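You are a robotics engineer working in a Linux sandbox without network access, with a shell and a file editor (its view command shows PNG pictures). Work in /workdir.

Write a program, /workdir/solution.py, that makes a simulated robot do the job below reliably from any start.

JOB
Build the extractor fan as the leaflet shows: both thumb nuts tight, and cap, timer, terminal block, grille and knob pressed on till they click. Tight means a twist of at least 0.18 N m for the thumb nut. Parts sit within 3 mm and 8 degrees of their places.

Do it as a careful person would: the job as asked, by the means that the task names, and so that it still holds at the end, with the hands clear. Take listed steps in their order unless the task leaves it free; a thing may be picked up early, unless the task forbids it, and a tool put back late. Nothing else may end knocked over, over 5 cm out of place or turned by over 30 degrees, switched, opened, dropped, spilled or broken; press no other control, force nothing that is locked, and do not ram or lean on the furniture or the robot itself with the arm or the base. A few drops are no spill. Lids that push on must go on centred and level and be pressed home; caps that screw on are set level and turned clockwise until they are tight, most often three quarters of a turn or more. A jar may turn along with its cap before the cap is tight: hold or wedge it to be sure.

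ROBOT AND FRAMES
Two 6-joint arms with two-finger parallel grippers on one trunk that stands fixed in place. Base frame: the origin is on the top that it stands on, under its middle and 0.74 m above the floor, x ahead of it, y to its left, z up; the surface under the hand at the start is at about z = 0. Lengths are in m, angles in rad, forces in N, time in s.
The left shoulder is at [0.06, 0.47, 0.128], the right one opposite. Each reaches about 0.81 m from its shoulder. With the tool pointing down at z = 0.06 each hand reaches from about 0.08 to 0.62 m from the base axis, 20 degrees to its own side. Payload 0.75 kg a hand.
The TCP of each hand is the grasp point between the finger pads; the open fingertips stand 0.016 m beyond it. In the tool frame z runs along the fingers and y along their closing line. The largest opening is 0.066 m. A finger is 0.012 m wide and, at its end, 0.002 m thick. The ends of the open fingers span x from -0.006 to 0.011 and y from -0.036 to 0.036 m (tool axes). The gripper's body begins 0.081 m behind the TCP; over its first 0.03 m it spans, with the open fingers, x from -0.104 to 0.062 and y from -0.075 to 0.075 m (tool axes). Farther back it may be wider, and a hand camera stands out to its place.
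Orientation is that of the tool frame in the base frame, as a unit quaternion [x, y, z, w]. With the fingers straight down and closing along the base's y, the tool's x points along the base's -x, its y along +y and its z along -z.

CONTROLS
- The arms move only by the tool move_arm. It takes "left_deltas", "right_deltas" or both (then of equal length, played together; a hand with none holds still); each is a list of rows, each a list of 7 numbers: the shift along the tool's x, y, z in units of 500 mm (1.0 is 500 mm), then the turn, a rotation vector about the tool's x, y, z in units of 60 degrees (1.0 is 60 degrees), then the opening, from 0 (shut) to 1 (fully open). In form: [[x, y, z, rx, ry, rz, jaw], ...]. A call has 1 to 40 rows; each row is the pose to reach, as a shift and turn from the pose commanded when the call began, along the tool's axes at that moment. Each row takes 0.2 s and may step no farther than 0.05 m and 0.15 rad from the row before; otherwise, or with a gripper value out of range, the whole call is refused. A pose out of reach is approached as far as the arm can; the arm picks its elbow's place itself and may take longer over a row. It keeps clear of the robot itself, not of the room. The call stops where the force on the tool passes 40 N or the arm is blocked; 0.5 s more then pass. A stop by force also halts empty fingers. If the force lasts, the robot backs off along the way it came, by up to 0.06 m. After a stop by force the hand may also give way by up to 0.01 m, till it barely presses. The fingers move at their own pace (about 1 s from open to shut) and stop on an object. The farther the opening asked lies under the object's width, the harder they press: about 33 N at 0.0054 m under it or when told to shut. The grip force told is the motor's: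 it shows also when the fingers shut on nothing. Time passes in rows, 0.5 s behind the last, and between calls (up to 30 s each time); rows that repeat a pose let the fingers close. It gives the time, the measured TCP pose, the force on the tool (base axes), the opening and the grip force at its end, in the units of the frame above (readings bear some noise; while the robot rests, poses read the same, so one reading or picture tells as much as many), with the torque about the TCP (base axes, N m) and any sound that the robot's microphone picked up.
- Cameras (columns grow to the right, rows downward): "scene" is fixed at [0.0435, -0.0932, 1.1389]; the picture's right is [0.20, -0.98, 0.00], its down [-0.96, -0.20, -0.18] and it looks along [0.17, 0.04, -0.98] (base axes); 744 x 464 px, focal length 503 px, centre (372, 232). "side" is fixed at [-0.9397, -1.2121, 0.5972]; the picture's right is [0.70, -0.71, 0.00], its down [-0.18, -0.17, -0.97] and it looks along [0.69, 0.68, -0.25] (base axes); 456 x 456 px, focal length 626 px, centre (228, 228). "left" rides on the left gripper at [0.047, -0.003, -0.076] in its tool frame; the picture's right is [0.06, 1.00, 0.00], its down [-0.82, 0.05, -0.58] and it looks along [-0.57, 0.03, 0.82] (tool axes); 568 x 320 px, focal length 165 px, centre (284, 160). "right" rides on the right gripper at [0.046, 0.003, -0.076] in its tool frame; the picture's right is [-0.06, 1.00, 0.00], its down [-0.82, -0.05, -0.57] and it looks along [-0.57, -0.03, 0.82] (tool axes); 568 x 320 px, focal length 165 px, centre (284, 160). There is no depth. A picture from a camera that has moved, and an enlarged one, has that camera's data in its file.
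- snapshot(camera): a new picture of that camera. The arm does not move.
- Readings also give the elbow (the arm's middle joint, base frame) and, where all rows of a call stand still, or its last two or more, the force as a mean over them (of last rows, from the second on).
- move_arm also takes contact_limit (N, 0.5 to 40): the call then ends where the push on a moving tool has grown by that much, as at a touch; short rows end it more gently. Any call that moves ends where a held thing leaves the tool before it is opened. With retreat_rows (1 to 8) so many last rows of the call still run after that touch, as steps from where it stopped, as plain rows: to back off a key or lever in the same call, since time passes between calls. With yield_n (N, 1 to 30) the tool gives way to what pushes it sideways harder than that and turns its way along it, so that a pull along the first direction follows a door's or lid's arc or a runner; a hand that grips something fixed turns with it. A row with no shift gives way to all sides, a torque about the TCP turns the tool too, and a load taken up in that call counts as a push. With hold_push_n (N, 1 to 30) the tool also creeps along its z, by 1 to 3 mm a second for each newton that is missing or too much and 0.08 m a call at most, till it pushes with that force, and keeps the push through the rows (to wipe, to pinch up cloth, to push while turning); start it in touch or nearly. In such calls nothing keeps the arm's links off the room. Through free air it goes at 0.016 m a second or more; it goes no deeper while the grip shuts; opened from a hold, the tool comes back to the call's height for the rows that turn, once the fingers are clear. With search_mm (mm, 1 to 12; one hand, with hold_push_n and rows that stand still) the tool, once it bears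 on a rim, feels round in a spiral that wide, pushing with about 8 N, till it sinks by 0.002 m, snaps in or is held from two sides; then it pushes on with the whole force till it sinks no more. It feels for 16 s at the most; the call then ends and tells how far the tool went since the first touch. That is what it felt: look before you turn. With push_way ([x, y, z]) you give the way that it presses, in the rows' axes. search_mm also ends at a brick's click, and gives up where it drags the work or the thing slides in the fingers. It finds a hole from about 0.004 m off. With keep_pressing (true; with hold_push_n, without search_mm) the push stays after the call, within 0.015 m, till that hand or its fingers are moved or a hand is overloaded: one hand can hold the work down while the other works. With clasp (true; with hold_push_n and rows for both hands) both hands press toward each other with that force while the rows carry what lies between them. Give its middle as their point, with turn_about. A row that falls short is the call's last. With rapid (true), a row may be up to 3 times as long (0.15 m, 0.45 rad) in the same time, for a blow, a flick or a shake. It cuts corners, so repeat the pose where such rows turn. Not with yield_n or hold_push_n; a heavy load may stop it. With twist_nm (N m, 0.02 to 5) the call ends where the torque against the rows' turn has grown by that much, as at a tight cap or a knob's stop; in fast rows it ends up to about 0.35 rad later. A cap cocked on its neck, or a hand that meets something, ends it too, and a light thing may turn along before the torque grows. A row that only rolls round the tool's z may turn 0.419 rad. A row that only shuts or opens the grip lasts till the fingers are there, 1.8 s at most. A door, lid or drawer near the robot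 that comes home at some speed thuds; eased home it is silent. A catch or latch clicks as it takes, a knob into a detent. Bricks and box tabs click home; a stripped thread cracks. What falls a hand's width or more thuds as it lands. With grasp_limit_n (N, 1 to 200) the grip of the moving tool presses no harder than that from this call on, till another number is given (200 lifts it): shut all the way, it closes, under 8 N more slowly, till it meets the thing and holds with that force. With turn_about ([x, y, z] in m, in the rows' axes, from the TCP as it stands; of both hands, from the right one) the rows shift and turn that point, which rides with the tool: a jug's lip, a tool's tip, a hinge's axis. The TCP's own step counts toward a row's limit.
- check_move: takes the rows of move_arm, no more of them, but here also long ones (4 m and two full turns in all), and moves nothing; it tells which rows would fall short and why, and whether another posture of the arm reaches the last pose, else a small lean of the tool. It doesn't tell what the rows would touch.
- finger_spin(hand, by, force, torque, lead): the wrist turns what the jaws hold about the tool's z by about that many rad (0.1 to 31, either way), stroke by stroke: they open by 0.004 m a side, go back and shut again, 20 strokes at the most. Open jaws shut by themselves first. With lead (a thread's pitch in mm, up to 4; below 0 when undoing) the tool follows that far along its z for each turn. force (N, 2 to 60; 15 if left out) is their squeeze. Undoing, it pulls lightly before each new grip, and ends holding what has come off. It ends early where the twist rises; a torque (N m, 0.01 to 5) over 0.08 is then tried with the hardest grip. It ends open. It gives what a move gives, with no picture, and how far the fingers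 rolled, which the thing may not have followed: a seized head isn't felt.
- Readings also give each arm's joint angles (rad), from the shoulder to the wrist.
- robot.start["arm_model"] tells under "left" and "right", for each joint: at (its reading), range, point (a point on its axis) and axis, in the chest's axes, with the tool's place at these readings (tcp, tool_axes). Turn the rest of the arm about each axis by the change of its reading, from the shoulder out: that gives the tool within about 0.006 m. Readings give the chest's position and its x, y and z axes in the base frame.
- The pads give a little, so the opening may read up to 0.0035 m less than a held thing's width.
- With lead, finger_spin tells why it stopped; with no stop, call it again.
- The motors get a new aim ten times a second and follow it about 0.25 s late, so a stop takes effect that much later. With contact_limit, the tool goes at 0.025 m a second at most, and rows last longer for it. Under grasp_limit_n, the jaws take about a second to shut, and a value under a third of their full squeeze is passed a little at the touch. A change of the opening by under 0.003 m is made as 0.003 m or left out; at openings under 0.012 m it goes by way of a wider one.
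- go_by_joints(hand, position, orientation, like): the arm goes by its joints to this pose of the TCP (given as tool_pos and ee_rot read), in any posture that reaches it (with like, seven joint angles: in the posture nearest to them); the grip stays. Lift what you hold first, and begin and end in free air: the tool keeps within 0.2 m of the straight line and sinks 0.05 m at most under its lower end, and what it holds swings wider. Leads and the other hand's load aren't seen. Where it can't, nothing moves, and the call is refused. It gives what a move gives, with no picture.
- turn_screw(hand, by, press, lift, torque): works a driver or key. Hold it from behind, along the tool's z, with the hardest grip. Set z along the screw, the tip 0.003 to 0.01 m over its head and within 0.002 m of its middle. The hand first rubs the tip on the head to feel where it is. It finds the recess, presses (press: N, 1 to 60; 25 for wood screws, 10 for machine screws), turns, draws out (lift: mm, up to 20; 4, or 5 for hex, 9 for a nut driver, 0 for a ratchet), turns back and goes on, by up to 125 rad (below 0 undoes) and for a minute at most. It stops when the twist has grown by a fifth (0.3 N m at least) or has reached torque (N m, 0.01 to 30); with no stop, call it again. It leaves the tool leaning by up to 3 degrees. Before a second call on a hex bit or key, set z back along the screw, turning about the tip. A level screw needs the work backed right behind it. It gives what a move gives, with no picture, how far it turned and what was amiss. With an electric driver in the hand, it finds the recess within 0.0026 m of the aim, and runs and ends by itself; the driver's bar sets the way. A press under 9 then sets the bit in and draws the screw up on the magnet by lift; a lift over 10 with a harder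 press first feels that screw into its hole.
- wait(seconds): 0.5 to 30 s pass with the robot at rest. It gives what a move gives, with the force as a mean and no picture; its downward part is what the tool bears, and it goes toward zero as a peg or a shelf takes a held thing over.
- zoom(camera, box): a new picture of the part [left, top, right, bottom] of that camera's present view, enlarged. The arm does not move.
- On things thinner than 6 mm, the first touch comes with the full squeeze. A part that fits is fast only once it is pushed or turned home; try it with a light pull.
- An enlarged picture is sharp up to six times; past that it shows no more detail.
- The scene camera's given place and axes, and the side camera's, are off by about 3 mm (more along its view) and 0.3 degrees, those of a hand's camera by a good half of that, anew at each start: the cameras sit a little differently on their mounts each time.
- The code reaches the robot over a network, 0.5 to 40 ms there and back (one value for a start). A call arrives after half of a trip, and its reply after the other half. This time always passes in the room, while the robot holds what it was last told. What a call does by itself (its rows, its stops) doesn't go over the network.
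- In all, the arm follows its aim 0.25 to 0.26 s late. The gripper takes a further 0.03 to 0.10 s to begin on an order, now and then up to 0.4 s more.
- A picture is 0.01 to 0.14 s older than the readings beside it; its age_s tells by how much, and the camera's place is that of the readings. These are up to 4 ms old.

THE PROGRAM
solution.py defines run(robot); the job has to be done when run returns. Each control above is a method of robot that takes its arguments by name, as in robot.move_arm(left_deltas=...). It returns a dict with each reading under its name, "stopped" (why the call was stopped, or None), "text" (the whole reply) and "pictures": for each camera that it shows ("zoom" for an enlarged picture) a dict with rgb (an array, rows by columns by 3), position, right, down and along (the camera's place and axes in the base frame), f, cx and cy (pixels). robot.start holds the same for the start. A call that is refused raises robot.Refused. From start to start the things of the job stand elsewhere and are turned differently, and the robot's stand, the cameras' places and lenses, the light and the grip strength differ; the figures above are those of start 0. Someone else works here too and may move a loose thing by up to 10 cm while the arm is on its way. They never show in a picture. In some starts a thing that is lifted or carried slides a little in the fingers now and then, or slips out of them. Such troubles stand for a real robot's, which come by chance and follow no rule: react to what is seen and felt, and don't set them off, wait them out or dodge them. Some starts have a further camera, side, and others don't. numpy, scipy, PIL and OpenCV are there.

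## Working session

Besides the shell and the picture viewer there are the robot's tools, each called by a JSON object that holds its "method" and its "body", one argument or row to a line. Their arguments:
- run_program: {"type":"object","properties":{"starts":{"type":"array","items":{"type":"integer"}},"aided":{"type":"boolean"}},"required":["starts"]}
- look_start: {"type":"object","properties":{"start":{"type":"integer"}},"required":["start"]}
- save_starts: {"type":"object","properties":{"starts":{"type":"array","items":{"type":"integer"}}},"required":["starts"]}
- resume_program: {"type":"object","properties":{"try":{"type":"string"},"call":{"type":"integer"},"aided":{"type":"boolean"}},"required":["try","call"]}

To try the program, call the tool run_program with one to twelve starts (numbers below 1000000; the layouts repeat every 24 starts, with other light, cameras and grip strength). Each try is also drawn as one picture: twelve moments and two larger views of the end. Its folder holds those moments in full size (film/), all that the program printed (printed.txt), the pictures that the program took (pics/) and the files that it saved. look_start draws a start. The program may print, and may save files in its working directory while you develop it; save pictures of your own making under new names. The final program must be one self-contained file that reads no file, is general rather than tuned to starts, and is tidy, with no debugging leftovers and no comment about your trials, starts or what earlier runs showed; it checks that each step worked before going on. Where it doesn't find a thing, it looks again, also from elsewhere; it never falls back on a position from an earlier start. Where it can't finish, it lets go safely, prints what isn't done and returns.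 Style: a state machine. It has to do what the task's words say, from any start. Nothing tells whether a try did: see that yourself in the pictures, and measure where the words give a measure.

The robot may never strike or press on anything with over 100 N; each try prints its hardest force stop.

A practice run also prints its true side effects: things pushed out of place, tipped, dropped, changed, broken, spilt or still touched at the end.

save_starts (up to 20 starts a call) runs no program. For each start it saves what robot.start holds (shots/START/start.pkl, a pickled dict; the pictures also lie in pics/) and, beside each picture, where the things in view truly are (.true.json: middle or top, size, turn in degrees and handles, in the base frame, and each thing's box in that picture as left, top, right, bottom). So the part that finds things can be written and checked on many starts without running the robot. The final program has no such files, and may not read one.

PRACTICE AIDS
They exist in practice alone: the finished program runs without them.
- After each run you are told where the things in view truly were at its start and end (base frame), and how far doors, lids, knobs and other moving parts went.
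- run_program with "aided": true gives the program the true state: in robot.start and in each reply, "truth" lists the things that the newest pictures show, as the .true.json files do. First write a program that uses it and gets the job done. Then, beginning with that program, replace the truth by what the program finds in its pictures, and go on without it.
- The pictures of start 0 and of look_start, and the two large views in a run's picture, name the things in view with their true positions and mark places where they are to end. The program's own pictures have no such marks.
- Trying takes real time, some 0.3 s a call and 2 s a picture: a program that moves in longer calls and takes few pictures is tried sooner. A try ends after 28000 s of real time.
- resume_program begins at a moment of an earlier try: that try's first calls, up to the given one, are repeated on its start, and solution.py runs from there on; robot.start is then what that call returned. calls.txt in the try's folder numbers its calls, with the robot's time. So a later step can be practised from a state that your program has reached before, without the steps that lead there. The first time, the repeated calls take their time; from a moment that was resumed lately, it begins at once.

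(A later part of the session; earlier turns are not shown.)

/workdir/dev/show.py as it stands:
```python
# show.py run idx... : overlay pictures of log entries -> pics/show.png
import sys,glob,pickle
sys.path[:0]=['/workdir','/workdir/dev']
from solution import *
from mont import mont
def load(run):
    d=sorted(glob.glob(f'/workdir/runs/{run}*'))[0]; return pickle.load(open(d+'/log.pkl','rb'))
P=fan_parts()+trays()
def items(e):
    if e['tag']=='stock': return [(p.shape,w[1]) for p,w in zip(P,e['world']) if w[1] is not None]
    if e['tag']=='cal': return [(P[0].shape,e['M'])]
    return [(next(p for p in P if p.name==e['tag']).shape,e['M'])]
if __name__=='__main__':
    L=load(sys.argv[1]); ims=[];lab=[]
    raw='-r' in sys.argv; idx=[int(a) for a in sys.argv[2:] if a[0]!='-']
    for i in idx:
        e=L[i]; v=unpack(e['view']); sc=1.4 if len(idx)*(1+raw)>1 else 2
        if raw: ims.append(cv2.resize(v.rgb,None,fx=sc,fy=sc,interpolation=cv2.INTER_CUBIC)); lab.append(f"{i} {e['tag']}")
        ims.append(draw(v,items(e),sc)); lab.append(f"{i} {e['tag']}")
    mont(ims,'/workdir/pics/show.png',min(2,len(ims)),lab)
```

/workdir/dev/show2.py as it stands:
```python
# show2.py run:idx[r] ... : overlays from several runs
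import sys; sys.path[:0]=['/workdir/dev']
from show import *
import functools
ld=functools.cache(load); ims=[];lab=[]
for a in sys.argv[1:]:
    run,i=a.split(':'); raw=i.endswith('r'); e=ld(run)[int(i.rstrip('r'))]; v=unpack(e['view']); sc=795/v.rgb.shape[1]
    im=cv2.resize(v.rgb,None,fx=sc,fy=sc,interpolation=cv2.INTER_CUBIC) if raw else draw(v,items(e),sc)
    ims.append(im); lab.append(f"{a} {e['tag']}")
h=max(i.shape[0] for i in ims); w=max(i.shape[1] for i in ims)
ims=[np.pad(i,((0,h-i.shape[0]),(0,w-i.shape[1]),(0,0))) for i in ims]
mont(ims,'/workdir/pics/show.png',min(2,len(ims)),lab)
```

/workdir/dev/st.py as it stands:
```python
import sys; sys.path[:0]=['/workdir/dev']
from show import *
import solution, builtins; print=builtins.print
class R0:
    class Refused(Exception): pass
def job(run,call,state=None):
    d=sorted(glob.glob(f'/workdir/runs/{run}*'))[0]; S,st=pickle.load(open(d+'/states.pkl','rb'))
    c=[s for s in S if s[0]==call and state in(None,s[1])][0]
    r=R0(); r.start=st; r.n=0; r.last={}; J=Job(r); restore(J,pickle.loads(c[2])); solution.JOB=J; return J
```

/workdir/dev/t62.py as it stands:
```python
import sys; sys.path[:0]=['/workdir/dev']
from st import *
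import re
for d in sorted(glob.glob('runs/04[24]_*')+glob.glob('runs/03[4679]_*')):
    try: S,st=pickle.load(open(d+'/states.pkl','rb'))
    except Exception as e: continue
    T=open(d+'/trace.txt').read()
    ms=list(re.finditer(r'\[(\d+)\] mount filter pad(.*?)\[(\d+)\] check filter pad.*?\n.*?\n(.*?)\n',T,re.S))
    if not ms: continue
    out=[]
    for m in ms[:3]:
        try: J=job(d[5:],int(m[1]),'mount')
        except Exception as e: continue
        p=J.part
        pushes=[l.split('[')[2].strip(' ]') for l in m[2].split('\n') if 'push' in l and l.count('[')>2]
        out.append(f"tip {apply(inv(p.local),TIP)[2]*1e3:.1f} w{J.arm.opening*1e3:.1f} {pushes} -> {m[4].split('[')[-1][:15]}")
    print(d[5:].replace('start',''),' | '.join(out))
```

{"method": "run_program", "body": {
  "starts": [106,107,108,109,110,111,112,113,114,115,120,121],
  "aided": true
}}

```text
start 106: the program ran to its end; ended at 1478 s after 888 calls; force stops 0; side effects: none; picture: runs/049_start106/film.png
truly, at the start (base frame, m): fan back plate middle [0.269, 0.092, 0.04], turned -101.0 degrees; fan motor middle [0.421, 0.284, 0.03], turned -95.0 degrees; impeller middle [0.421, 0.434, 0.014], turned 77.0 degrees; capacitor middle [0.172, 0.326, 0.019], turned -65.0 degrees; fan hood middle [0.4, -0.175, 0.047], turned -90.0 degrees; filter pad middle [0.258, -0.24, 0.013], turned -90.0 degrees; spinner cap middle [0.371, 0.339, 0.011], turned -95.0 degrees; timer module middle [0.341, 0.281, 0.02], turned -95.0 degrees; terminal block middle [0.177, 0.367, 0.008], turned 1.0 degrees; thumb nut middle [0.162, -0.066, 0.008], turned -1.0 degrees; thumb nut middle [0.178, -0.213, 0.008], turned 178.0 degrees; round grille middle [0.294, 0.437, 0.022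], turned -95.0 degrees; timer knob middle [0.322, 0.348, 0.011], turned -95.0 degrees; purple face cloth middle [0.347, -0.433, 0.018], its own corners [[0.353, -0.424, 0.003], [0.462, -0.379, 0.003], [0.301, -0.505, 0.003], [0.203, -0.389, 0.004]], 34% lying open; bathroom cleaner spray middle [0.437, -0.722, 0.25], turned -8.0 degrees; sanitiser spray middle [0.308, -0.731, 0.25], turned -5.0 degrees
truly, at the end (base frame, m): fan back plate middle [0.279, 0.099, 0.04], turned -179.0 degrees; fan motor middle [0.303, 0.1, 0.031], turned -119.0 degrees; impeller middle [0.303, 0.1, 0.039], turned 17.0 degrees; capacitor middle [0.213, 0.1, 0.024], turned -76.0 degrees; fan hood middle [0.279, 0.099, 0.047], turned -179.0 degrees; filter pad middle [0.303, 0.1, 0.075], turned -28.0 degrees; spinner cap middle [0.303, 0.1, 0.055], turned -123.0 degrees; timer module middle [0.214, 0.055, 0.021], turned -178.0 degrees; terminal block middle [0.213, 0.131, 0.019], turned -179.0 degrees; thumb nut middle [0.196, 0.16, 0.074], turned -97.0 degrees; thumb nut middle [0.363, 0.039, 0.074], turned 88.0 degrees; round grille middle [0.303, 0.099, 0.085], turned -139.0 degrees; timer knob middle [0.228, 0.062, 0.089], turned -139.0 degrees; purple face cloth middle [0.347, -0.433, 0.018], its own corners [[0.353, -0.424, 0.003], [0.462, -0.379, 0.003], [0.301, -0.505, 0.003], [0.203, -0.389, 0.004]], 34% lying open; green parts tray middle [0.354, 0.365, 0.006], turned -95.0 degrees; bathroom cleaner spray middle [0.437, -0.722, 0.25], turned -8.0 degrees
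 left: []

start 107: the program ran to its end; ended at 1573 s after 959 calls; force stops 0; side effects: none; picture: runs/049_start107/film.png
truly, at the start (base frame, m): fan back plate middle [0.277, 0.097, 0.04], turned 152.0 degrees; fan motor middle [0.432, 0.306, 0.03], turned 129.0 degrees; impeller middle [0.414, 0.419, 0.014], turned -86.0 degrees; capacitor middle [0.172, 0.343, 0.019], turned 73.0 degrees; fan hood middle [0.408, -0.182, 0.047], turned -92.0 degrees; filter pad middle [0.263, -0.242, 0.013], turned -92.0 degrees; spinner cap middle [0.396, 0.249, 0.011], turned -22.0 degrees; timer module middle [0.34, 0.27, 0.02], turned -90.0 degrees; terminal block middle [0.175, 0.292, 0.008], turned -167.0 degrees; thumb nut middle [0.16, -0.098, 0.008], turned -164.0 degrees; thumb nut middle [0.241, -0.14, 0.012], turned 136.0 degrees; round grille middle [0.279, 0.421, 0.022], turned -90.0 degrees; timer knob middle [0.323, 0.328, 0.011], turned 85.0 degrees; purple face cloth middle [0.347, -0.433, 0.018], its own corners [[0.353, -0.424, 0.003], [0.462, -0.379, 0.003], [0.301, -0.505, 0.003], [0.203, -0.389, 0.004]], 34% lying open; bathroom cleaner spray middle [0.437, -0.722, 0.25], turned -8.0 degrees; sanitiser spray middle [0.308, -0.731, 0.25], turned -5.0 degrees
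truly, at the end (base frame, m): fan back plate middle [0.271, 0.104, 0.04], turned 180.0 degrees; fan motor middle [0.295, 0.104, 0.031], turned 102.0 degrees; impeller middle [0.295, 0.103, 0.039], turned -151.0 degrees; capacitor middle [0.205, 0.106, 0.024], turned 46.0 degrees; fan hood middle [0.271, 0.103, 0.047], turned 180.0 degrees; filter pad middle [0.294, 0.103, 0.075], turned -52.0 degrees; timer module middle [0.205, 0.061, 0.021], turned -180.0 degrees; terminal block middle [0.206, 0.137, 0.019], turned 180.0 degrees; thumb nut middle [0.19, 0.166, 0.074], turned 98.0 degrees; thumb nut middle [0.353, 0.041, 0.074], turned 77.0 degrees; round grille middle [0.295, 0.103, 0.085], turned -123.0 degrees; timer knob middle [0.219, 0.068, 0.089], turned 53.0 degrees; purple face cloth middle [0.347, -0.433, 0.018], its own corners [[0.353, -0.424, 0.003], [0.462, -0.379, 0.003], [0.301, -0.505, 0.003], [0.203, -0.389, 0.004]], 34% lying open; green parts tray middle [0.345, 0.355, 0.006], turned -90.0 degrees; bathroom cleaner spray middle [0.437, -0.722, 0.25], turned -8.0 degrees; sanitiser spray middle [0.308, -0.731, 0.25], turned -5.0 degrees
 left: []

start 108: the program ran to its end; ended at 1584 s after 960 calls; force stops 0; side effects: none; picture: runs/049_start108/film.png
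truly, at the start (base frame, m): fan back plate middle [0.402, 0.086, 0.04], turned -88.0 degrees; fan motor middle [0.416, 0.322, 0.03], turned 89.0 degrees; impeller middle [0.403, 0.428, 0.014], turned -89.0 degrees; capacitor middle [0.282, 0.351, 0.023], turned -87.0 degrees; fan hood middle [0.4, -0.175, 0.047], turned -90.0 degrees; filter pad middle [0.258, -0.24, 0.013], turned -90.0 degrees; spinner cap middle [0.365, 0.33, 0.011], turned -90.0 degrees; timer module middle [0.318, 0.259, 0.017], turned -64.0 degrees; terminal block middle [0.196, 0.357, 0.008], turned 77.0 degrees; thumb nut middle [0.167, -0.093, 0.008], turned -117.0 degrees; thumb nut middle [0.162, -0.206, 0.008], turned 20.0 degrees; round grille middle [0.279, 0.421, 0.022], turned -90.0 degrees; timer knob middle [0.188, 0.491, 0.007], turned 106.0 degrees; purple face cloth middle [0.347, -0.433, 0.018], its own corners [[0.353, -0.424, 0.003], [0.462, -0.379, 0.003], [0.301, -0.505, 0.003], [0.203, -0.389, 0.004]], 34% lying open; bathroom cleaner spray middle [0.437, -0.722, 0.25], turned -8.0 degrees; sanitiser spray middle [0.308, -0.731, 0.25], turned -5.0 degrees
truly, at the end (base frame, m): fan back plate middle [0.281, 0.101, 0.04], turned -180.0 degrees; fan motor middle [0.305, 0.102, 0.031], turned 55.0 degrees; impeller middle [0.305, 0.102, 0.039], turned -178.0 degrees; capacitor middle [0.215, 0.104, 0.024], turned -121.0 degrees; fan hood middle [0.281, 0.101, 0.047], turned -180.0 degrees; filter pad middle [0.304, 0.101, 0.075], turned -34.0 degrees; spinner cap middle [0.305, 0.102, 0.055], turned -117.0 degrees; timer module middle [0.215, 0.058, 0.021], turned 0.0 degrees; terminal block middle [0.215, 0.134, 0.019], turned -180.0 degrees; thumb nut middle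 [0.199, 0.163, 0.074], turned 144.0 degrees; thumb nut middle [0.363, 0.04, 0.074], turned -31.0 degrees; round grille middle [0.305, 0.101, 0.085], turned -132.0 degrees; timer knob middle [0.229, 0.065, 0.089], turned 20.0 degrees; purple face cloth middle [0.347, -0.433, 0.018], its own corners [[0.353, -0.424, 0.003], [0.462, -0.379, 0.003], [0.301, -0.505, 0.003], [0.203, -0.389, 0.004]], 34% lying open; green parts tray middle [0.345, 0.355, 0.006], turned -90.0 degrees; bathroom cleaner spray middle [0.437, -0.722, 0.25], turned -8.0 degrees
impeller: the impeller is not where it was
 left: []

start 109: the program ran to its end; ended at 1623 s after 977 calls; force stops 0; side effects: none; picture: runs/049_start109/film.png
truly, at the start (base frame, m): fan back plate middle [0.376, 0.084, 0.04], turned 23.0 degrees; fan motor middle [0.42, 0.28, 0.03], turned -90.0 degrees; impeller middle [0.403, 0.413, 0.014], turned -90.0 degrees; capacitor middle [0.271, 0.321, 0.023], turned -178.0 degrees; fan hood middle [0.4, -0.175, 0.047], turned -90.0 degrees; filter pad middle [0.258, -0.24, 0.013], turned -90.0 degrees; spinner cap middle [0.351, 0.244, 0.011], turned -81.0 degrees; timer module middle [0.43, 0.332, 0.017], turned -10.0 degrees; terminal block middle [0.203, 0.331, 0.008], turned -111.0 degrees; thumb nut middle [0.165, -0.214, 0.008], turned 54.0 degrees; thumb nut middle [0.272, -0.106, 0.012], turned 14.0 degrees; round grille middle [0.279, 0.421, 0.022], turned -90.0 degrees; timer knob middle [0.315, 0.335, 0.011], turned -90.0 degrees; purple face cloth middle [0.347, -0.433, 0.018], its own corners [[0.353, -0.424, 0.003], [0.462, -0.379, 0.003], [0.301, -0.505, 0.003], [0.203, -0.389, 0.004]], 34% lying open; bathroom cleaner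 spray middle [0.437, -0.722, 0.25], turned -8.0 degrees; blue parts tray middle [0.35, -0.175, 0.006], turned -90.0 degrees
truly, at the end (base frame, m): fan back plate middle [0.277, 0.102, 0.04], turned 180.0 degrees; fan motor middle [0.301, 0.102, 0.031], turned -102.0 degrees; impeller middle [0.301, 0.102, 0.039], turned -135.0 degrees; capacitor middle [0.211, 0.105, 0.024], turned 161.0 degrees; fan hood middle [0.277, 0.101, 0.047], turned 180.0 degrees; filter pad middle [0.3, 0.1, 0.075], turned -34.0 degrees; timer module middle [0.211, 0.059, 0.021], turned 0.0 degrees; thumb nut middle [0.195, 0.164, 0.074], turned 17.0 degrees; thumb nut middle [0.359, 0.039, 0.074], turned -27.0 degrees; round grille middle [0.301, 0.101, 0.085], turned -135.0 degrees; timer knob middle [0.225, 0.066, 0.089], turned -135.0 degrees; purple face cloth middle [0.347, -0.433, 0.018], its own corners [[0.353, -0.424, 0.003], [0.462, -0.379, 0.003], [0.301, -0.505, 0.003], [0.203, -0.389, 0.004]], 34% lying open; green parts tray middle [0.345, 0.355, 0.006], turned -90.0 degrees; bathroom cleaner spray middle [0.437, -0.722, 0.25], turned -8.0 degrees; sanitiser spray middle [0.308, -0.731, 0.25], turned -5.0 degrees; blue parts tray middle [0.35, -0.175, 0.006], turned -90.0 degrees
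truly, parts that move: brown carton back bottom flap turns from 90 (shut) to 0 (open) degrees: 0 at the start, 0 to 0 on the way, 0 at the end
thumb nut: the thumb nut is not where it was
 left: []

start 110: the program ran to its end; ended at 1511 s after 931 calls; force stops 0; side effects: none; picture: runs/049_start110/film.png
truly, at the start (base frame, m): fan back plate middle [0.299, 0.087, 0.04], turned 94.0 degrees; fan motor middle [0.431, 0.288, 0.03], turned -89.0 degrees; impeller middle [0.412, 0.421, 0.014], turned -89.0 degrees; capacitor middle [0.276, 0.277, 0.023], turned -89.0 degrees; fan hood middle [0.408, -0.173, 0.047], turned -89.0 degrees; filter pad middle [0.268, -0.241, 0.013], turned -89.0 degrees; spinner cap middle [0.426, 0.348, 0.011], turned 171.0 degrees; timer module middle [0.351, 0.278, 0.02], turned -89.0 degrees; terminal block middle [0.26, 0.316, 0.012], turned 42.0 degrees; thumb nut middle [0.296, -0.082, 0.012], turned -84.0 degrees; thumb nut middle [0.187, -0.067, 0.008], turned 102.0 degrees; round grille middle [0.288, 0.428, 0.022], turned -89.0 degrees; timer knob middle [0.32, 0.355, 0.011], turned 90.0 degrees; purple face cloth middle [0.347, -0.433, 0.018], its own corners [[0.353, -0.424, 0.003], [0.462, -0.379, 0.003], [0.301, -0.505, 0.003], [0.203, -0.389, 0.004]], 34% lying open; bathroom cleaner spray middle [0.437, -0.722, 0.25], turned -8.0 degrees; sanitiser spray middle [0.308, -0.731, 0.25], turned -5.0 degrees
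truly, at the end (base frame, m): fan back plate middle [0.279, 0.106, 0.04], turned -178.0 degrees; fan motor middle [0.303, 0.107, 0.031], turned -109.0 degrees; impeller middle [0.302, 0.107, 0.039], turned -134.0 degrees; capacitor middle [0.213, 0.106, 0.024], turned -109.0 degrees; fan hood middle [0.278, 0.105, 0.047], turned -178.0 degrees; filter pad middle [0.302, 0.106, 0.075], turned -31.0 degrees; spinner cap middle [0.303, 0.107, 0.055], turned 127.0 degrees; timer module middle [0.214, 0.061, 0.021], turned -178.0 degrees; terminal block middle [0.212, 0.137, 0.019], turned -178.0 degrees; thumb nut middle [0.363, 0.047, 0.074], turned -143.0 degrees; thumb nut middle [0.195, 0.165, 0.074], turned 67.0 degrees; round grille middle [0.302, 0.106, 0.085], turned -133.0 degrees; timer knob middle [0.228, 0.068, 0.089], turned 49.0 degrees; purple face cloth middle [0.347, -0.433, 0.018], its own corners [[0.353, -0.424, 0.003], [0.462, -0.379, 0.003], [0.301, -0.505, 0.003], [0.203, -0.389, 0.004]], 34% lying open; green parts tray middle [0.355, 0.363, 0.006], turned -89.0 degrees; bathroom cleaner spray middle [0.437, -0.722, 0.25], turned -8.0 degrees
 left: []

start 111: the program ran to its end; ended at 1466 s after 910 calls; force stops 0; side effects: none; picture: runs/049_start111/film.png
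truly, at the start (base frame, m): fan back plate middle [0.412, 0.098, 0.04], turned -86.0 degrees; fan motor middle [0.42, 0.28, 0.03], turned -90.0 degrees; impeller middle [0.403, 0.413, 0.014], turned -90.0 degrees; capacitor middle [0.265, 0.27, 0.023], turned -90.0 degrees; fan hood middle [0.4, -0.175, 0.047], turned -90.0 degrees; filter pad middle [0.258, -0.24, 0.013], turned -90.0 degrees; spinner cap middle [0.365, 0.33, 0.011], turned -90.0 degrees; timer module middle [0.34, 0.27, 0.02], turned -90.0 degrees; terminal block middle [0.179, 0.278, 0.008], turned 136.0 degrees; thumb nut middle [0.166, -0.21, 0.008], turned 49.0 degrees; thumb nut middle [0.165, -0.076, 0.008], turned -7.0 degrees; round grille middle [0.287, 0.387, 0.022], turned -45.0 degrees; timer knob middle [0.307, 0.491, 0.007], turned 58.0 degrees; purple face cloth middle [0.347, -0.433, 0.018], its own corners [[0.353, -0.424, 0.003], [0.462, -0.379, 0.003], [0.301, -0.505, 0.003], [0.203, -0.389, 0.004]], 34% lying open; bathroom cleaner spray middle [0.437, -0.722, 0.25], turned -8.0 degrees; sanitiser spray middle [0.308, -0.731, 0.25], turned -5.0 degrees
truly, at the end (base frame, m): fan back plate middle [0.281, 0.11, 0.04], turned -179.0 degrees; fan motor middle [0.304, 0.111, 0.031], turned -124.0 degrees; impeller middle [0.304, 0.111, 0.039], turned -135.0 degrees; capacitor middle [0.215, 0.11, 0.024], turned -106.0 degrees; fan hood middle [0.28, 0.109, 0.047], turned -179.0 degrees; filter pad middle [0.304, 0.109, 0.075], turned -51.0 degrees; spinner cap middle [0.304, 0.111, 0.055], turned -124.0 degrees; timer module middle [0.216, 0.065, 0.021], turned -178.0 degrees; terminal block middle [0.214, 0.141, 0.019], turned -179.0 degrees; thumb nut middle [0.364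, 0.05, 0.074], turned -56.0 degrees; thumb nut middle [0.197, 0.17, 0.074], turned -117.0 degrees; round grille middle [0.304, 0.11, 0.085], turned -87.0 degrees; timer knob middle [0.229, 0.072, 0.089], turned 84.0 degrees; purple face cloth middle [0.347, -0.433, 0.018], its own corners [[0.353, -0.424, 0.003], [0.462, -0.379, 0.003], [0.301, -0.505, 0.003], [0.203, -0.389, 0.004]], 34% lying open; green parts tray middle [0.345, 0.355, 0.006], turned -90.0 degrees; bathroom cleaner spray middle [0.437, -0.722, 0.25], turned -8.0 degrees
timer: it is not where it was seen
 left: []

start 112: the program ran to its end; ended at 1578 s after 974 calls; force stops 0; side effects: none; picture: runs/049_start112/film.png
truly, at the start (base frame, m): fan back plate middle [0.383, 0.075, 0.04], turned 170.0 degrees; fan motor middle [0.42, 0.28, 0.03], turned -90.0 degrees; impeller middle [0.403, 0.413, 0.014], turned -90.0 degrees; capacitor middle [0.181, 0.283, 0.019], turned 151.0 degrees; fan hood middle [0.4, -0.175, 0.047], turned -90.0 degrees; filter pad middle [0.258, -0.24, 0.013], turned -90.0 degrees; spinner cap middle [0.375, 0.337, 0.011], turned 167.0 degrees; timer module middle [0.331, 0.259, 0.017], turned -60.0 degrees; terminal block middle [0.243, 0.329, 0.012], turned -86.0 degrees; thumb nut middle [0.165, -0.148, 0.008], turned 122.0 degrees; thumb nut middle [0.156, -0.209, 0.008], turned -17.0 degrees; round grille middle [0.279, 0.421, 0.022], turned -90.0 degrees; timer knob middle [0.199, 0.382, 0.007], turned 129.0 degrees; purple face cloth middle [0.347, -0.433, 0.018], its own corners [[0.353, -0.424, 0.003], [0.462, -0.379, 0.003], [0.301, -0.505, 0.003], [0.203, -0.389, 0.004]], 34% lying open; bathroom cleaner spray middle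 [0.437, -0.722, 0.25], turned -8.0 degrees; sanitiser spray middle [0.308, -0.731, 0.25], turned -5.0 degrees
truly, at the end (base frame, m): fan back plate middle [0.272, 0.1, 0.04], turned -180.0 degrees; fan motor middle [0.296, 0.101, 0.031], turned -131.0 degrees; impeller middle [0.296, 0.101, 0.039], turned -139.0 degrees; capacitor middle [0.206, 0.102, 0.024], turned 133.0 degrees; fan hood middle [0.272, 0.099, 0.047], turned -180.0 degrees; filter pad middle [0.297, 0.099, 0.075], turned -38.0 degrees; spinner cap middle [0.296, 0.101, 0.055], turned 135.0 degrees; timer module middle [0.206, 0.057, 0.021], turned 180.0 degrees; terminal block middle [0.206, 0.133, 0.019], turned -180.0 degrees; thumb nut middle [0.354, 0.038, 0.074], turned 31.0 degrees; thumb nut middle [0.19, 0.162, 0.074], turned -172.0 degrees; round grille middle [0.296, 0.099, 0.085], turned -120.0 degrees; timer knob middle [0.221, 0.063, 0.089], turned 95.0 degrees; purple face cloth middle [0.347, -0.433, 0.018], its own corners [[0.353, -0.424, 0.003], [0.462, -0.379, 0.003], [0.301, -0.505, 0.003], [0.203, -0.389, 0.004]], 34% lying open; green parts tray middle [0.345, 0.355, 0.006], turned -90.0 degrees; bathroom cleaner spray middle [0.437, -0.722, 0.25], turned -8.0 degrees
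 left: []

start 113: the program ran to its end; ended at 1578 s after 959 calls; force stops 0; side effects: none; picture: runs/049_start113/film.png
truly, at the start (base frame, m): fan back plate middle [0.34, 0.087, 0.04], turned -95.0 degrees; fan motor middle [0.42, 0.28, 0.03], turned -90.0 degrees; impeller middle [0.403, 0.413, 0.014], turned -90.0 degrees; capacitor middle [0.259, 0.258, 0.023], turned -60.0 degrees; fan hood middle [0.41, -0.166, 0.047], turned -86.0 degrees; filter pad middle [0.273, -0.241, 0.013], turned -86.0 degrees; spinner cap middle [0.394, 0.336, 0.011], turned 175.0 degrees; timer module middle [0.324, 0.263, 0.017], turned -79.0 degrees; terminal block middle [0.195, 0.336, 0.008], turned -97.0 degrees; thumb nut middle [0.277, -0.124, 0.012], turned -163.0 degrees; thumb nut middle [0.176, -0.126, 0.008], turned -84.0 degrees; round grille middle [0.286, 0.412, 0.022], turned 88.0 degrees; timer knob middle [0.315, 0.335, 0.011], turned -90.0 degrees; purple face cloth middle [0.347, -0.433, 0.018], its own corners [[0.353, -0.424, 0.003], [0.462, -0.379, 0.003], [0.301, -0.505, 0.003], [0.203, -0.389, 0.004]], 34% lying open; bathroom cleaner spray middle [0.437, -0.722, 0.25], turned -8.0 degrees; sanitiser spray middle [0.308, -0.731, 0.25], turned -5.0 degrees
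truly, at the end (base frame, m): fan back plate middle [0.279, 0.098, 0.04], turned -179.0 degrees; fan motor middle [0.303, 0.098, 0.031], turned -123.0 degrees; impeller middle [0.303, 0.099, 0.039], turned -134.0 degrees; capacitor middle [0.213, 0.099, 0.024], turned -81.0 degrees; fan hood middle [0.279, 0.097, 0.047], turned -179.0 degrees; filter pad middle [0.303, 0.097, 0.075], turned -34.0 degrees; spinner cap middle [0.303, 0.098, 0.055], turned 142.0 degrees; timer module middle [0.214, 0.053, 0.021], turned 1.0 degrees; terminal block middle [0.213, 0.129, 0.019], turned -179.0 degrees; thumb nut middle [0.362, 0.037, 0.074], turned 103.0 degrees; thumb nut middle [0.196, 0.158, 0.074], turned 141.0 degrees; round grille middle [0.303, 0.097, 0.085], turned 43.0 degrees; timer knob middle [0.228, 0.06, 0.089], turned -131.0 degrees; purple face cloth middle [0.347, -0.433, 0.018], its own corners [[0.353, -0.424, 0.003], [0.462, -0.379, 0.003], [0.301, -0.505, 0.003], [0.203, -0.389, 0.004]], 34% lying open; green parts tray middle [0.345, 0.355, 0.006], turned -90.0 degrees; bathroom cleaner spray middle [0.437, -0.722, 0.25], turned -8.0 degrees
 left: []

start 114: the program ran to its end; ended at 1540 s after 927 calls; force stops 0; side effects: none; picture: runs/049_start114/film.png
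truly, at the start (base frame, m): fan back plate middle [0.288, 0.105, 0.04], turned -90.0 degrees; fan motor middle [0.42, 0.28, 0.03], turned -90.0 degrees; impeller middle [0.388, 0.417, 0.014], turned -84.0 degrees; capacitor middle [0.249, 0.325, 0.023], turned 75.0 degrees; fan hood middle [0.392, -0.178, 0.047], turned -89.0 degrees; filter pad middle [0.251, -0.245, 0.013], turned -89.0 degrees; spinner cap middle [0.365, 0.33, 0.011], turned -90.0 degrees; timer module middle [0.329, 0.279, 0.017], turned -62.0 degrees; terminal block middle [0.198, 0.291, 0.008], turned -82.0 degrees; thumb nut middle [0.275, -0.094, 0.012], turned 125.0 degrees; thumb nut middle [0.154, -0.174, 0.008], turned -4.0 degrees; round grille middle [0.279, 0.421, 0.022], turned -90.0 degrees; timer knob middle [0.329, 0.335, 0.011], turned -170.0 degrees; purple face cloth middle [0.347, -0.433, 0.018], its own corners [[0.353, -0.424, 0.003], [0.462, -0.379, 0.003], [0.301, -0.505, 0.003], [0.203, -0.389, 0.004]], 34% lying open; bathroom cleaner spray middle [0.437, -0.722, 0.25], turned -8.0 degrees; sanitiser spray middle [0.308, -0.731, 0.25], turned -5.0 degrees
truly, at the end (base frame, m): fan back plate middle [0.275, 0.108, 0.04], turned -178.0 degrees; fan motor middle [0.299, 0.109, 0.031], turned -123.0 degrees; impeller middle [0.298, 0.109, 0.039], turned -126.0 degrees; capacitor middle [0.209, 0.108, 0.024], turned 59.0 degrees; fan hood middle [0.275, 0.107, 0.047], turned -178.0 degrees; filter pad middle [0.299, 0.109, 0.075], turned -24.0 degrees; spinner cap middle [0.299, 0.109, 0.055], turned -117.0 degrees; timer module middle [0.211, 0.062, 0.021], turned 2.0 degrees; terminal block middle [0.208, 0.138, 0.019], turned -178.0 degrees; thumb nut middle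 [0.359, 0.049, 0.074], turned 18.0 degrees; thumb nut middle [0.191, 0.167, 0.074], turned -141.0 degrees; round grille middle [0.299, 0.108, 0.085], turned -135.0 degrees; timer knob middle [0.224, 0.069, 0.089], turned 151.0 degrees; purple face cloth middle [0.347, -0.433, 0.018], its own corners [[0.353, -0.424, 0.003], [0.462, -0.379, 0.003], [0.301, -0.505, 0.003], [0.203, -0.389, 0.004]], 34% lying open; green parts tray middle [0.345, 0.355, 0.006], turned -90.0 degrees; bathroom cleaner spray middle [0.437, -0.722, 0.25], turned -8.0 degrees
 left: []

start 115: the program ran to its end; ended at 1577 s after 974 calls; force stops 0; side effects: none; picture: runs/049_start115/film.png
truly, at the start (base frame, m): fan back plate middle [0.359, 0.073, 0.04], turned -9.0 degrees; fan motor middle [0.42, 0.28, 0.03], turned -90.0 degrees; impeller middle [0.403, 0.413, 0.014], turned -90.0 degrees; capacitor middle [0.258, 0.325, 0.023], turned 132.0 degrees; fan hood middle [0.4, -0.175, 0.047], turned -90.0 degrees; filter pad middle [0.258, -0.24, 0.013], turned -90.0 degrees; spinner cap middle [0.454, 0.329, 0.011], turned -133.0 degrees; timer module middle [0.354, 0.262, 0.017], turned -47.0 degrees; terminal block middle [0.179, 0.32, 0.008], turned 3.0 degrees; thumb nut middle [0.171, -0.071, 0.008], turned -25.0 degrees; thumb nut middle [0.186, -0.147, 0.008], turned 126.0 degrees; round grille middle [0.279, 0.421, 0.022], turned -90.0 degrees; timer knob middle [0.326, 0.345, 0.011], turned 13.0 degrees; purple face cloth middle [0.347, -0.433, 0.018], its own corners [[0.353, -0.424, 0.003], [0.462, -0.379, 0.003], [0.301, -0.505, 0.003], [0.203, -0.389, 0.004]], 34% lying open; bathroom cleaner spray middle [0.437, -0.722, 0.25], turned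 -8.0 degrees; sanitiser spray middle [0.308, -0.731, 0.25], turned -5.0 degrees
truly, at the end (base frame, m): fan back plate middle [0.279, 0.1, 0.04], turned -178.0 degrees; fan motor middle [0.302, 0.101, 0.031], turned -108.0 degrees; impeller middle [0.302, 0.101, 0.039], turned -132.0 degrees; capacitor middle [0.212, 0.101, 0.024], turned 88.0 degrees; fan hood middle [0.278, 0.1, 0.047], turned -178.0 degrees; filter pad middle [0.301, 0.101, 0.075], turned -48.0 degrees; spinner cap middle [0.302, 0.101, 0.055], turned 174.0 degrees; timer module middle [0.214, 0.055, 0.021], turned -178.0 degrees; terminal block middle [0.212, 0.131, 0.019], turned -178.0 degrees; thumb nut middle [0.195, 0.16, 0.074], turned -127.0 degrees; thumb nut middle [0.362, 0.04, 0.074], turned 105.0 degrees; round grille middle [0.302, 0.101, 0.085], turned -133.0 degrees; timer knob middle [0.227, 0.062, 0.089], turned -27.0 degrees; purple face cloth middle [0.347, -0.433, 0.018], its own corners [[0.353, -0.424, 0.003], [0.462, -0.379, 0.003], [0.301, -0.505, 0.003], [0.203, -0.389, 0.004]], 34% lying open; green parts tray middle [0.345, 0.355, 0.006], turned -90.0 degrees; bathroom cleaner spray middle [0.437, -0.722, 0.25], turned -8.0 degrees
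 left: []

start 120: the program ran to its end; ended at 1532 s after 931 calls; force stops 0; side effects: none; picture: runs/049_start120/film.png
truly, at the start (base frame, m): fan back plate middle [0.322, 0.075, 0.04], turned 5.0 degrees; fan motor middle [0.426, 0.293, 0.03], turned 31.0 degrees; impeller middle [0.403, 0.413, 0.014], turned -90.0 degrees; capacitor middle [0.168, 0.257, 0.019], turned 132.0 degrees; fan hood middle [0.396, -0.184, 0.047], turned -95.0 degrees; filter pad middle [0.249, -0.237, 0.013], turned -95.0 degrees; spinner cap middle [0.33, 0.251, 0.011], turned 60.0 degrees; timer module middle [0.315, 0.317, 0.017], turned -70.0 degrees; terminal block middle [0.258, 0.25, 0.012], turned -20.0 degrees; thumb nut middle [0.15, -0.171, 0.008], turned 99.0 degrees; thumb nut middle [0.224, -0.176, 0.012], turned -31.0 degrees; round grille middle [0.279, 0.421, 0.022], turned -90.0 degrees; timer knob middle [0.196, 0.423, 0.007], turned 125.0 degrees; purple face cloth middle [0.347, -0.433, 0.018], its own corners [[0.353, -0.424, 0.003], [0.462, -0.379, 0.003], [0.301, -0.505, 0.003], [0.203, -0.389, 0.004]], 34% lying open; bathroom cleaner spray middle [0.437, -0.722, 0.25], turned -8.0 degrees; sanitiser spray middle [0.308, -0.731, 0.25], turned -5.0 degrees
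truly, at the end (base frame, m): fan back plate middle [0.268, 0.098, 0.04], turned 179.0 degrees; fan motor middle [0.292, 0.099, 0.031], turned 12.0 degrees; impeller middle [0.292, 0.099, 0.039], turned -152.0 degrees; capacitor middle [0.202, 0.101, 0.024], turned 131.0 degrees; fan hood middle [0.267, 0.098, 0.047], turned 179.0 degrees; filter pad middle [0.291, 0.097, 0.075], turned -52.0 degrees; spinner cap middle [0.292, 0.099, 0.055], turned 79.0 degrees; timer module middle [0.202, 0.056, 0.021], turned 180.0 degrees; terminal block middle [0.202, 0.132, 0.019], turned 179.0 degrees; thumb nut middle [0.187, 0.161, 0.074], turned -25.0 degrees; thumb nut middle [0.349, 0.036, 0.074], turned -103.0 degrees; round grille middle [0.291, 0.098, 0.085], turned -124.0 degrees; timer knob middle [0.215, 0.062, 0.089], turned 61.0 degrees; purple face cloth middle [0.347, -0.433, 0.018], its own corners [[0.353, -0.424, 0.003], [0.462, -0.379, 0.003], [0.301, -0.505, 0.003], [0.203, -0.389, 0.004]], 34% lying open; green parts tray middle [0.345, 0.354, 0.006], turned -90.0 degrees; bathroom cleaner spray middle [0.437, -0.722, 0.25], turned -8.0 degrees
 left: []

start 121: the program ran to its end; ended at 1606 s after 1003 calls; force stops 0; side effects: none; picture: runs/049_start121/film.png
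truly, at the start (base frame, m): fan back plate middle [0.397, 0.138, 0.04], turned -167.0 degrees; fan motor middle [0.437, 0.349, 0.03], turned -90.0 degrees; impeller middle [0.419, 0.482, 0.014], turned -90.0 degrees; capacitor middle [0.186, 0.36, 0.019], turned -42.0 degrees; fan hood middle [0.407, -0.124, 0.047], turned -90.0 degrees; filter pad middle [0.264, -0.189, 0.013], turned -90.0 degrees; spinner cap middle [0.44, 0.4, 0.011], turned -9.0 degrees; timer module middle [0.357, 0.338, 0.02], turned -90.0 degrees; terminal block middle [0.202, 0.306, 0.008], turned -116.0 degrees; thumb nut middle [0.173, -0.148, 0.008], turned 17.0 degrees; thumb nut middle [0.232, -0.126, 0.012], turned 148.0 degrees; round grille middle [0.279, 0.498, 0.022], turned -42.0 degrees; timer knob middle [0.33, 0.416, 0.011], turned -14.0 degrees; bathroom cleaner spray middle [0.437, -0.672, 0.25], turned -8.0 degrees; purple face cloth middle [0.347, -0.383, 0.018], its own corners [[0.353, -0.374, 0.003], [0.462, -0.329, 0.003], [0.301, -0.455, 0.003], [0.203, -0.339, 0.004]], 34% lying open; sanitiser spray middle [0.308, -0.681, 0.25], turned -5.0 degrees
truly, at the end (base frame, m): fan back plate middle [0.277, 0.118, 0.04], turned -178.0 degrees; fan motor middle [0.302, 0.119, 0.031], turned -112.0 degrees; impeller middle [0.302, 0.119, 0.039], turned -141.0 degrees; capacitor middle [0.211, 0.118, 0.024], turned -56.0 degrees; fan hood middle [0.277, 0.117, 0.047], turned -179.0 degrees; filter pad middle [0.301, 0.117, 0.075], turned -42.0 degrees; spinner cap middle [0.302, 0.119, 0.055], turned -46.0 degrees; timer module middle [0.213, 0.073, 0.021], turned -178.0 degrees; terminal block middle [0.211, 0.149, 0.019], turned -179.0 degrees; thumb nut middle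 [0.194, 0.178, 0.074], turned -120.0 degrees; thumb nut middle [0.361, 0.058, 0.074], turned 166.0 degrees; round grille middle [0.301, 0.118, 0.085], turned -114.0 degrees; timer knob middle [0.226, 0.08, 0.089], turned -63.0 degrees; purple face cloth middle [0.347, -0.383, 0.018], its own corners [[0.353, -0.374, 0.003], [0.462, -0.329, 0.003], [0.301, -0.455, 0.003], [0.203, -0.339, 0.004]], 34% lying open; bathroom cleaner spray middle [0.437, -0.672, 0.25], turned -8.0 degrees; green parts tray middle [0.362, 0.423, 0.006], turned -90.0 degrees
motor: it has slid in the fingers
 left: []
```

```bash
cd /workdir; for d in runs/049_*; do echo "$d $(grep -c '^\[.*recover' $d/trace.txt) rec; press: $(grep '^\[.*\] press' $d/trace.txt | awk '{print $3}' | tr '\n' ' '); mounts: $(grep '\] mount' $d/trace.txt | awk '{print $3}' | sort | uniq -c | awk '$1>1 && !($2=="thumb" && $1==2){print $2,$1}' | tr '\n' ' '); heard: $(grep -o "heard: [a-z ,]*" $d/trace.txt | sort | uniq -c | tr -s ' ' | tr '\n' ';')"; done; sed -i "s/runs\/04\[24\]_\*')+glob.glob('runs\/03\[4679\]_\*')/runs\/049_*')/" dev/t62.py; python dev/t62.py; grep -h -o "\( 0\.[0-9][0-9]\)\{3\}\[" runs/049_*/trace.txt | tr '\n' ' '
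```

```text
runs/049_start106 0 rec; press: ; mounts: ; heard:  5 heard: snap;
runs/049_start107 0 rec; press: ; mounts: ; heard:  5 heard: snap;
runs/049_start108 1 rec; press: ; mounts: ; heard:  5 heard: snap;
runs/049_start109 1 rec; press: ; mounts: ; heard:  5 heard: snap;
runs/049_start110 0 rec; press: ; mounts: ; heard:  5 heard: snap;
runs/049_start111 1 rec; press: ; mounts: ; heard:  5 heard: snap;
runs/049_start112 0 rec; press: ; mounts: ; heard:  5 heard: snap;
runs/049_start113 0 rec; press: ; mounts: ; heard:  5 heard: snap;
runs/049_start114 0 rec; press: ; mounts: ; heard:  5 heard: snap;
runs/049_start115 0 rec; press: ; mounts: ; heard:  5 heard: snap;
runs/049_start120 0 rec; press: ; mounts: ; heard:  5 heard: snap;
runs/049_start121 1 rec; press: ; mounts: motor 2 ; heard:  5 heard: snap;
049_106 tip 3.8 w45.1 ['0.2 2.  5.6'] ->  0.2  1.1  1.6 
049_107 tip 3.7 w45.2 ['-0.6 -0.3  5.4'] -> -1.1  0.5  1.4 
049_108 tip 5.3 w45.4 ['-1.3  0.3  5.6'] -> -1.   0.8  1.3 
049_109 tip 7.6 w45.1 ['1.2 0.2 6.8', '0.1 -0.3  5.9'] -> -0.8 -0.1  1.1 
049_110 tip 6.5 w45.9 ['-0.7  0.2  5.1'] -> -1.   0.4  1.4 
049_111 tip 7.8 w44.9 ['-0.4  0.5  6.3'] -> -0.5 -0.4  1.7 
049_112 tip 8.9 w44.5 ['-1.5  0.6  5.7'] -> -0.2 -0.2  1.6 
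049_113 tip 6.5 w45.2 ['1.3 0.5 6.9', '-0.9  0.7  4.4'] -> -0.1 -0.3  1.3 
049_114 tip 4.9 w45.2 ['0.3 1.1 6.1'] -> -0.3  1.2  1.6 
049_115 tip 7.4 w45.0 ['-0.8  1.7  6.4'] -> -0.8  0.7  1.3 
049_120 tip 7.1 w44.5 ['0.1 -0.6  5.'] -> -0.8 -0.6  1.4 
049_121 tip 7.0 w44.4 ['-1.3  0.1  5.7'] -> -0.5 -0.2  1.  
 0.19 0.30 0.26[  0.30 0.31 0.35[  0.26 0.33 0.34[  0.27 0.28 0.32[  0.26 0.29 0.31[  0.25 0.30 0.30[  0.10 0.39 0.39[  0.27 0.32 0.38[  0.31 0.33 0.35[  0.24 0.29 0.32[  0.23 0.32 0.30[  0.27 0.31 0.32[  0.32 0.32 0.36[  0.11 0.33 0.30[  0.25 0.27 0.32[  0.31 0.31 0.37[  0.30 0.32 0.36[  0.28 0.30 0.29[  0.24 0.30 0.30[  0.36 0.25 0.40[  0.31 0.32 0.33[  0.20 0.33 0.38[  0.28 0.32 0.34[ 
```

```bash
cd /workdir; for s in 108 109 111 121; do echo == $s; grep -B7 -A12 -m1 -E "^[a-z ]+: (the|it) " runs/049_start$s/trace.txt | cut -c1-170; done; ls pics | head -40
```

```text
== 108
[97] survey impeller t=177
    stock 33 []
[99] inspect impeller t=182
    rec 34 impeller 1 [('0.88', 'c0.96', [-0.0, -0.0, 1.0])] [-1.1  0.   0.8]
[101] plan impeller t=184
[101] pick impeller t=184
    see 35 impeller 0.20 0.20 [0. 0. 0. 0. 0. 0.]
impeller: the impeller is not where it was
[103] recover impeller t=187
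[103] survey impeller t=187
    stock 36 [('impeller', [368.0, 426.0])]
[105] inspect impeller t=190
    rec 37 impeller 1 [('0.85', 'c0.95', [0.0, -0.0, 1.0])] [-1.3 -0.1  0.8]
[107] plan impeller t=193
[107] pick impeller t=193
    see 38 impeller 0.84 [ 0.2  0.2 -0.   0.   0.   0. ]
    settle 1.0 1.6 [ 1.2  1.   0.4  0.2 -0.2  0.5]
    settle 0.5 1.0 1.1 [ 1.  -0.4  0.3  0.  -0.  -0.1]
    grip 0.0243 33.1
    load 39 impeller 0.81 (0.81) [-0.4 -1.  -0.2 -0.1  0.   0. ]
== 109
[375] survey thumb nut t=590
    stock 113 []
[379] inspect thumb nut t=601
    rec 114 thumb nut 1 [('0.85', 'c0.96', [-0.0, -0.0, 1.0])] [-0.2  6.8  1.5]
[381] plan thumb nut t=605
[381] pick thumb nut t=605
    see 115 thumb nut 0.00 0.01 [0. 0. 0. 0. 0. 0.]
thumb nut: the thumb nut is not where it was
[383] recover thumb nut t=611
[383] survey thumb nut t=611
    stock 116 [('thumb nut', [176.0, -145.0])]
[386] inspect thumb nut t=617
    rec 117 thumb nut 1 [('0.79', 'c0.77', [0.0, 0.0, 1.0]), ('0.45', 'c0.87', [-0.0, 1.0, 0.0])] [-1.1 -0.1  1.5]
[388] plan thumb nut t=623
[388] pick thumb nut t=623
    see 118 thumb nut 0.67 [-0.1  0.1 -1.   0.  -0.   0. ]
    settle 0.9 0.9 [ 0.8  0.5  0.3  0.2 -0.2  0.1]
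    settle 0.3 1.1 0.7 [ 0.6 -0.2 -0.4 -0.   0.2  0.1]
    grip 0.0254 29.0
    load 119 thumb nut 0.80 (0.81) [ 0.2 -0.8  0.1 -0.  -0.   0. ]
== 111
    see 78 back plate 0.81 [-0.2  0.1 -0.1 -0.   0.  -0.1]
    see 79 capacitor 0.93 [-0.3  0.4  1.3 -0.1 -0.4  0.1]
capacitor: in place
[251] survey timer t=375
    stock 80 []
[254] inspect timer t=381
    rec 81 timer 1 [] 
timer: it is not where it was seen
[256] recover timer t=385
[256] survey timer t=385
    stock 82 []
[258] inspect timer t=389
    rec 83 timer 1 [('0.92', 'c0.89', [0.0, 0.0, 1.0]), ('0.68', 'c0.91', [-1.0, 0.0, 0.0]), ('0.68', 'c0.90', [0.0, 1.0, -0.0])] [-2.8 -1.  -4. ]
[260] find_top timer t=395
    see 84 timer 0.77 [-0.1  0.2  0.2  0.3 -0.   0.3]
[261] plan timer t=395
[261] pick timer t=395
    see 85 timer 0.85 [-0.   0.2  0.7  0.   0.1 -0.3]
    settle 0.4 1.0 [ 0.8 -0.6  0.1  0.2 -0.2  0.3]
    settle 0.4 0.4 [-0.3  0.2  0.4  0.3  0.1  0.2]
== 121
    grip 0.0412 33.2
    load 34 motor 0.54 (0.66) [-0.3  0.5  3.8 -0.  -0.1 -0. ]
[111] mount motor t=200
    load 35 motor 0.52 (0.55) [-0.8 -0.8  3.   0.  -0.1 -0. ]
    see 36 back plate 0.74 [ 0.2  0.2  0.   0.  -0.  -0. ]
    see 37 back plate 0.74 [ 0.1  0.2  0.  -0.   0.   0.1]
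    load 38 motor 0.51 (0.55) [-5.3  1.9  2.3 -0.   0.4  0. ]
motor: it has slid in the fingers
[117] recover motor t=205
    load 39 motor 0.41 (0.48) [-0.1 -0.1  1.   0.2  0.1  0.2]
    settle 1.3 1.1 [-0.2  1.1  0.9  0.1  0.2  0.3]
    push 2.9 1.5 [-0.8  0.2 -3.6 -0.1  0.  -0.2] [ 0.7 -1.6  3.1] [0.1, 0.2, 1.7]
[128] survey motor t=220
    stock 40 []
[130] inspect motor t=225
    rec 41 motor 1 [('0.84', 'c0.66', [-0.0, -0.0, 1.0]), ('0.26', 'c0.64', [-0.0, 1.0, 0.0])] [ 0.6 -0.1 -2.5]
[133] check motor t=231
    see 42 back plate 0.68 [-0.1 -0.2 -0.5 -0.  -0.  -0. ]
    see 43 motor 0.85 [-0.1  0.3 -1.3  0.3 -0.   0. ]
motor: in place
show.png
```

```bash
cd /workdir; sed -n '/pick motor/,/survey impeller/p' runs/049_start121/trace.txt | head -34 | cut -c1-170; python dev/show2.py 049_start121:27 049_start121:30 049_start121:32 049_start121:34 049_start121:35 049_start121:38
```

```text
[72] pick motor t=154
    see 25 motor 0.77 [ 0.1 -0.2 -0.8 -0.  -0.   0. ]
    settle 0.6 1.9 [ 0.6 -1.8  0.8 -0.4 -0.1 -0. ]
    settle 0.5 1.2 0.9 [ 0.6 -0.6  0.3 -0.1  0.  -0.1]
    grip 0.0406 32.5
    load 26 motor 0.64 (0.62) [-0.5 -0.5  0.9  0.   0.1  0. ]
[83] mount motor t=168
    load 27 motor 0.49 (0.57) [-2.5  0.2  3.8 -0.2 -0.   0.1]
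    see 28 back plate 0.75 [-0.4 -0.2 -0.2  0.  -0.  -0. ]
    see 29 back plate 0.71 [0.3 0.1 0.1 0.  0.  0. ]
    load 30 motor 0.55 (0.56) [-0.6  0.4  0.3 -0.  -0.1  0. ]
    settle 1.0 0.7 0.8 1.4 0.6 [ 0.1  0.6 -0.5 -0.   0.   0.3]
    push 5.5 2 [-0.3  0.5 -5.7  0.1 -0.2  0.1] [-0.2  1.1  3.4] [-1.2, 3.0, 3.5]
    push 3.4 2 [ 0.4 -0.4 -0.5 -0.2 -0.1  0. ] [0.3 0.6 2.9] [-1.3, 2.3, 10.8]
[99] check motor t=187
    see 31 back plate 0.69 [-0.1 -0.2 -0.1  0.  -0.  -0.1]
    see 32 motor 0.47 0.47 [ 1.4 -2.6  1.2 -3.3 -2.2 -0.2]
[101] plan motor t=187
[101] pick motor t=187
    see 33 motor 0.48 0.48 [ 0.4 -0.5 -0.1 -0.   0.  -0.6]
    settle 0.7 0.7 [-0.6 -0.4  1.2 -0.  -0.  -0.1]
    settle 0.8 0.9 [ 0.6 -0.6 -1.3 -0.2  0.2  0.1]
    grip 0.0412 33.2
    load 34 motor 0.54 (0.66) [-0.3  0.5  3.8 -0.  -0.1 -0. ]
[111] mount motor t=200
    load 35 motor 0.52 (0.55) [-0.8 -0.8  3.   0.  -0.1 -0. ]
    see 36 back plate 0.74 [ 0.2  0.2  0.   0.  -0.  -0. ]
    see 37 back plate 0.74 [ 0.1  0.2  0.  -0.   0.   0.1]
    load 38 motor 0.51 (0.55) [-5.3  1.9  2.3 -0.   0.4  0. ]
motor: it has slid in the fingers
[117] recover motor t=205
    load 39 motor 0.41 (0.48) [-0.1 -0.1  1.   0.2  0.1  0.2]
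    settle 1.3 1.1 [-0.2  1.1  0.9  0.1  0.2  0.3]
    push 2.9 1.5 [-0.8  0.2 -3.6 -0.1  0.  -0.2] [ 0.7 -1.6  3.1] [0.1, 0.2, 1.7]
```

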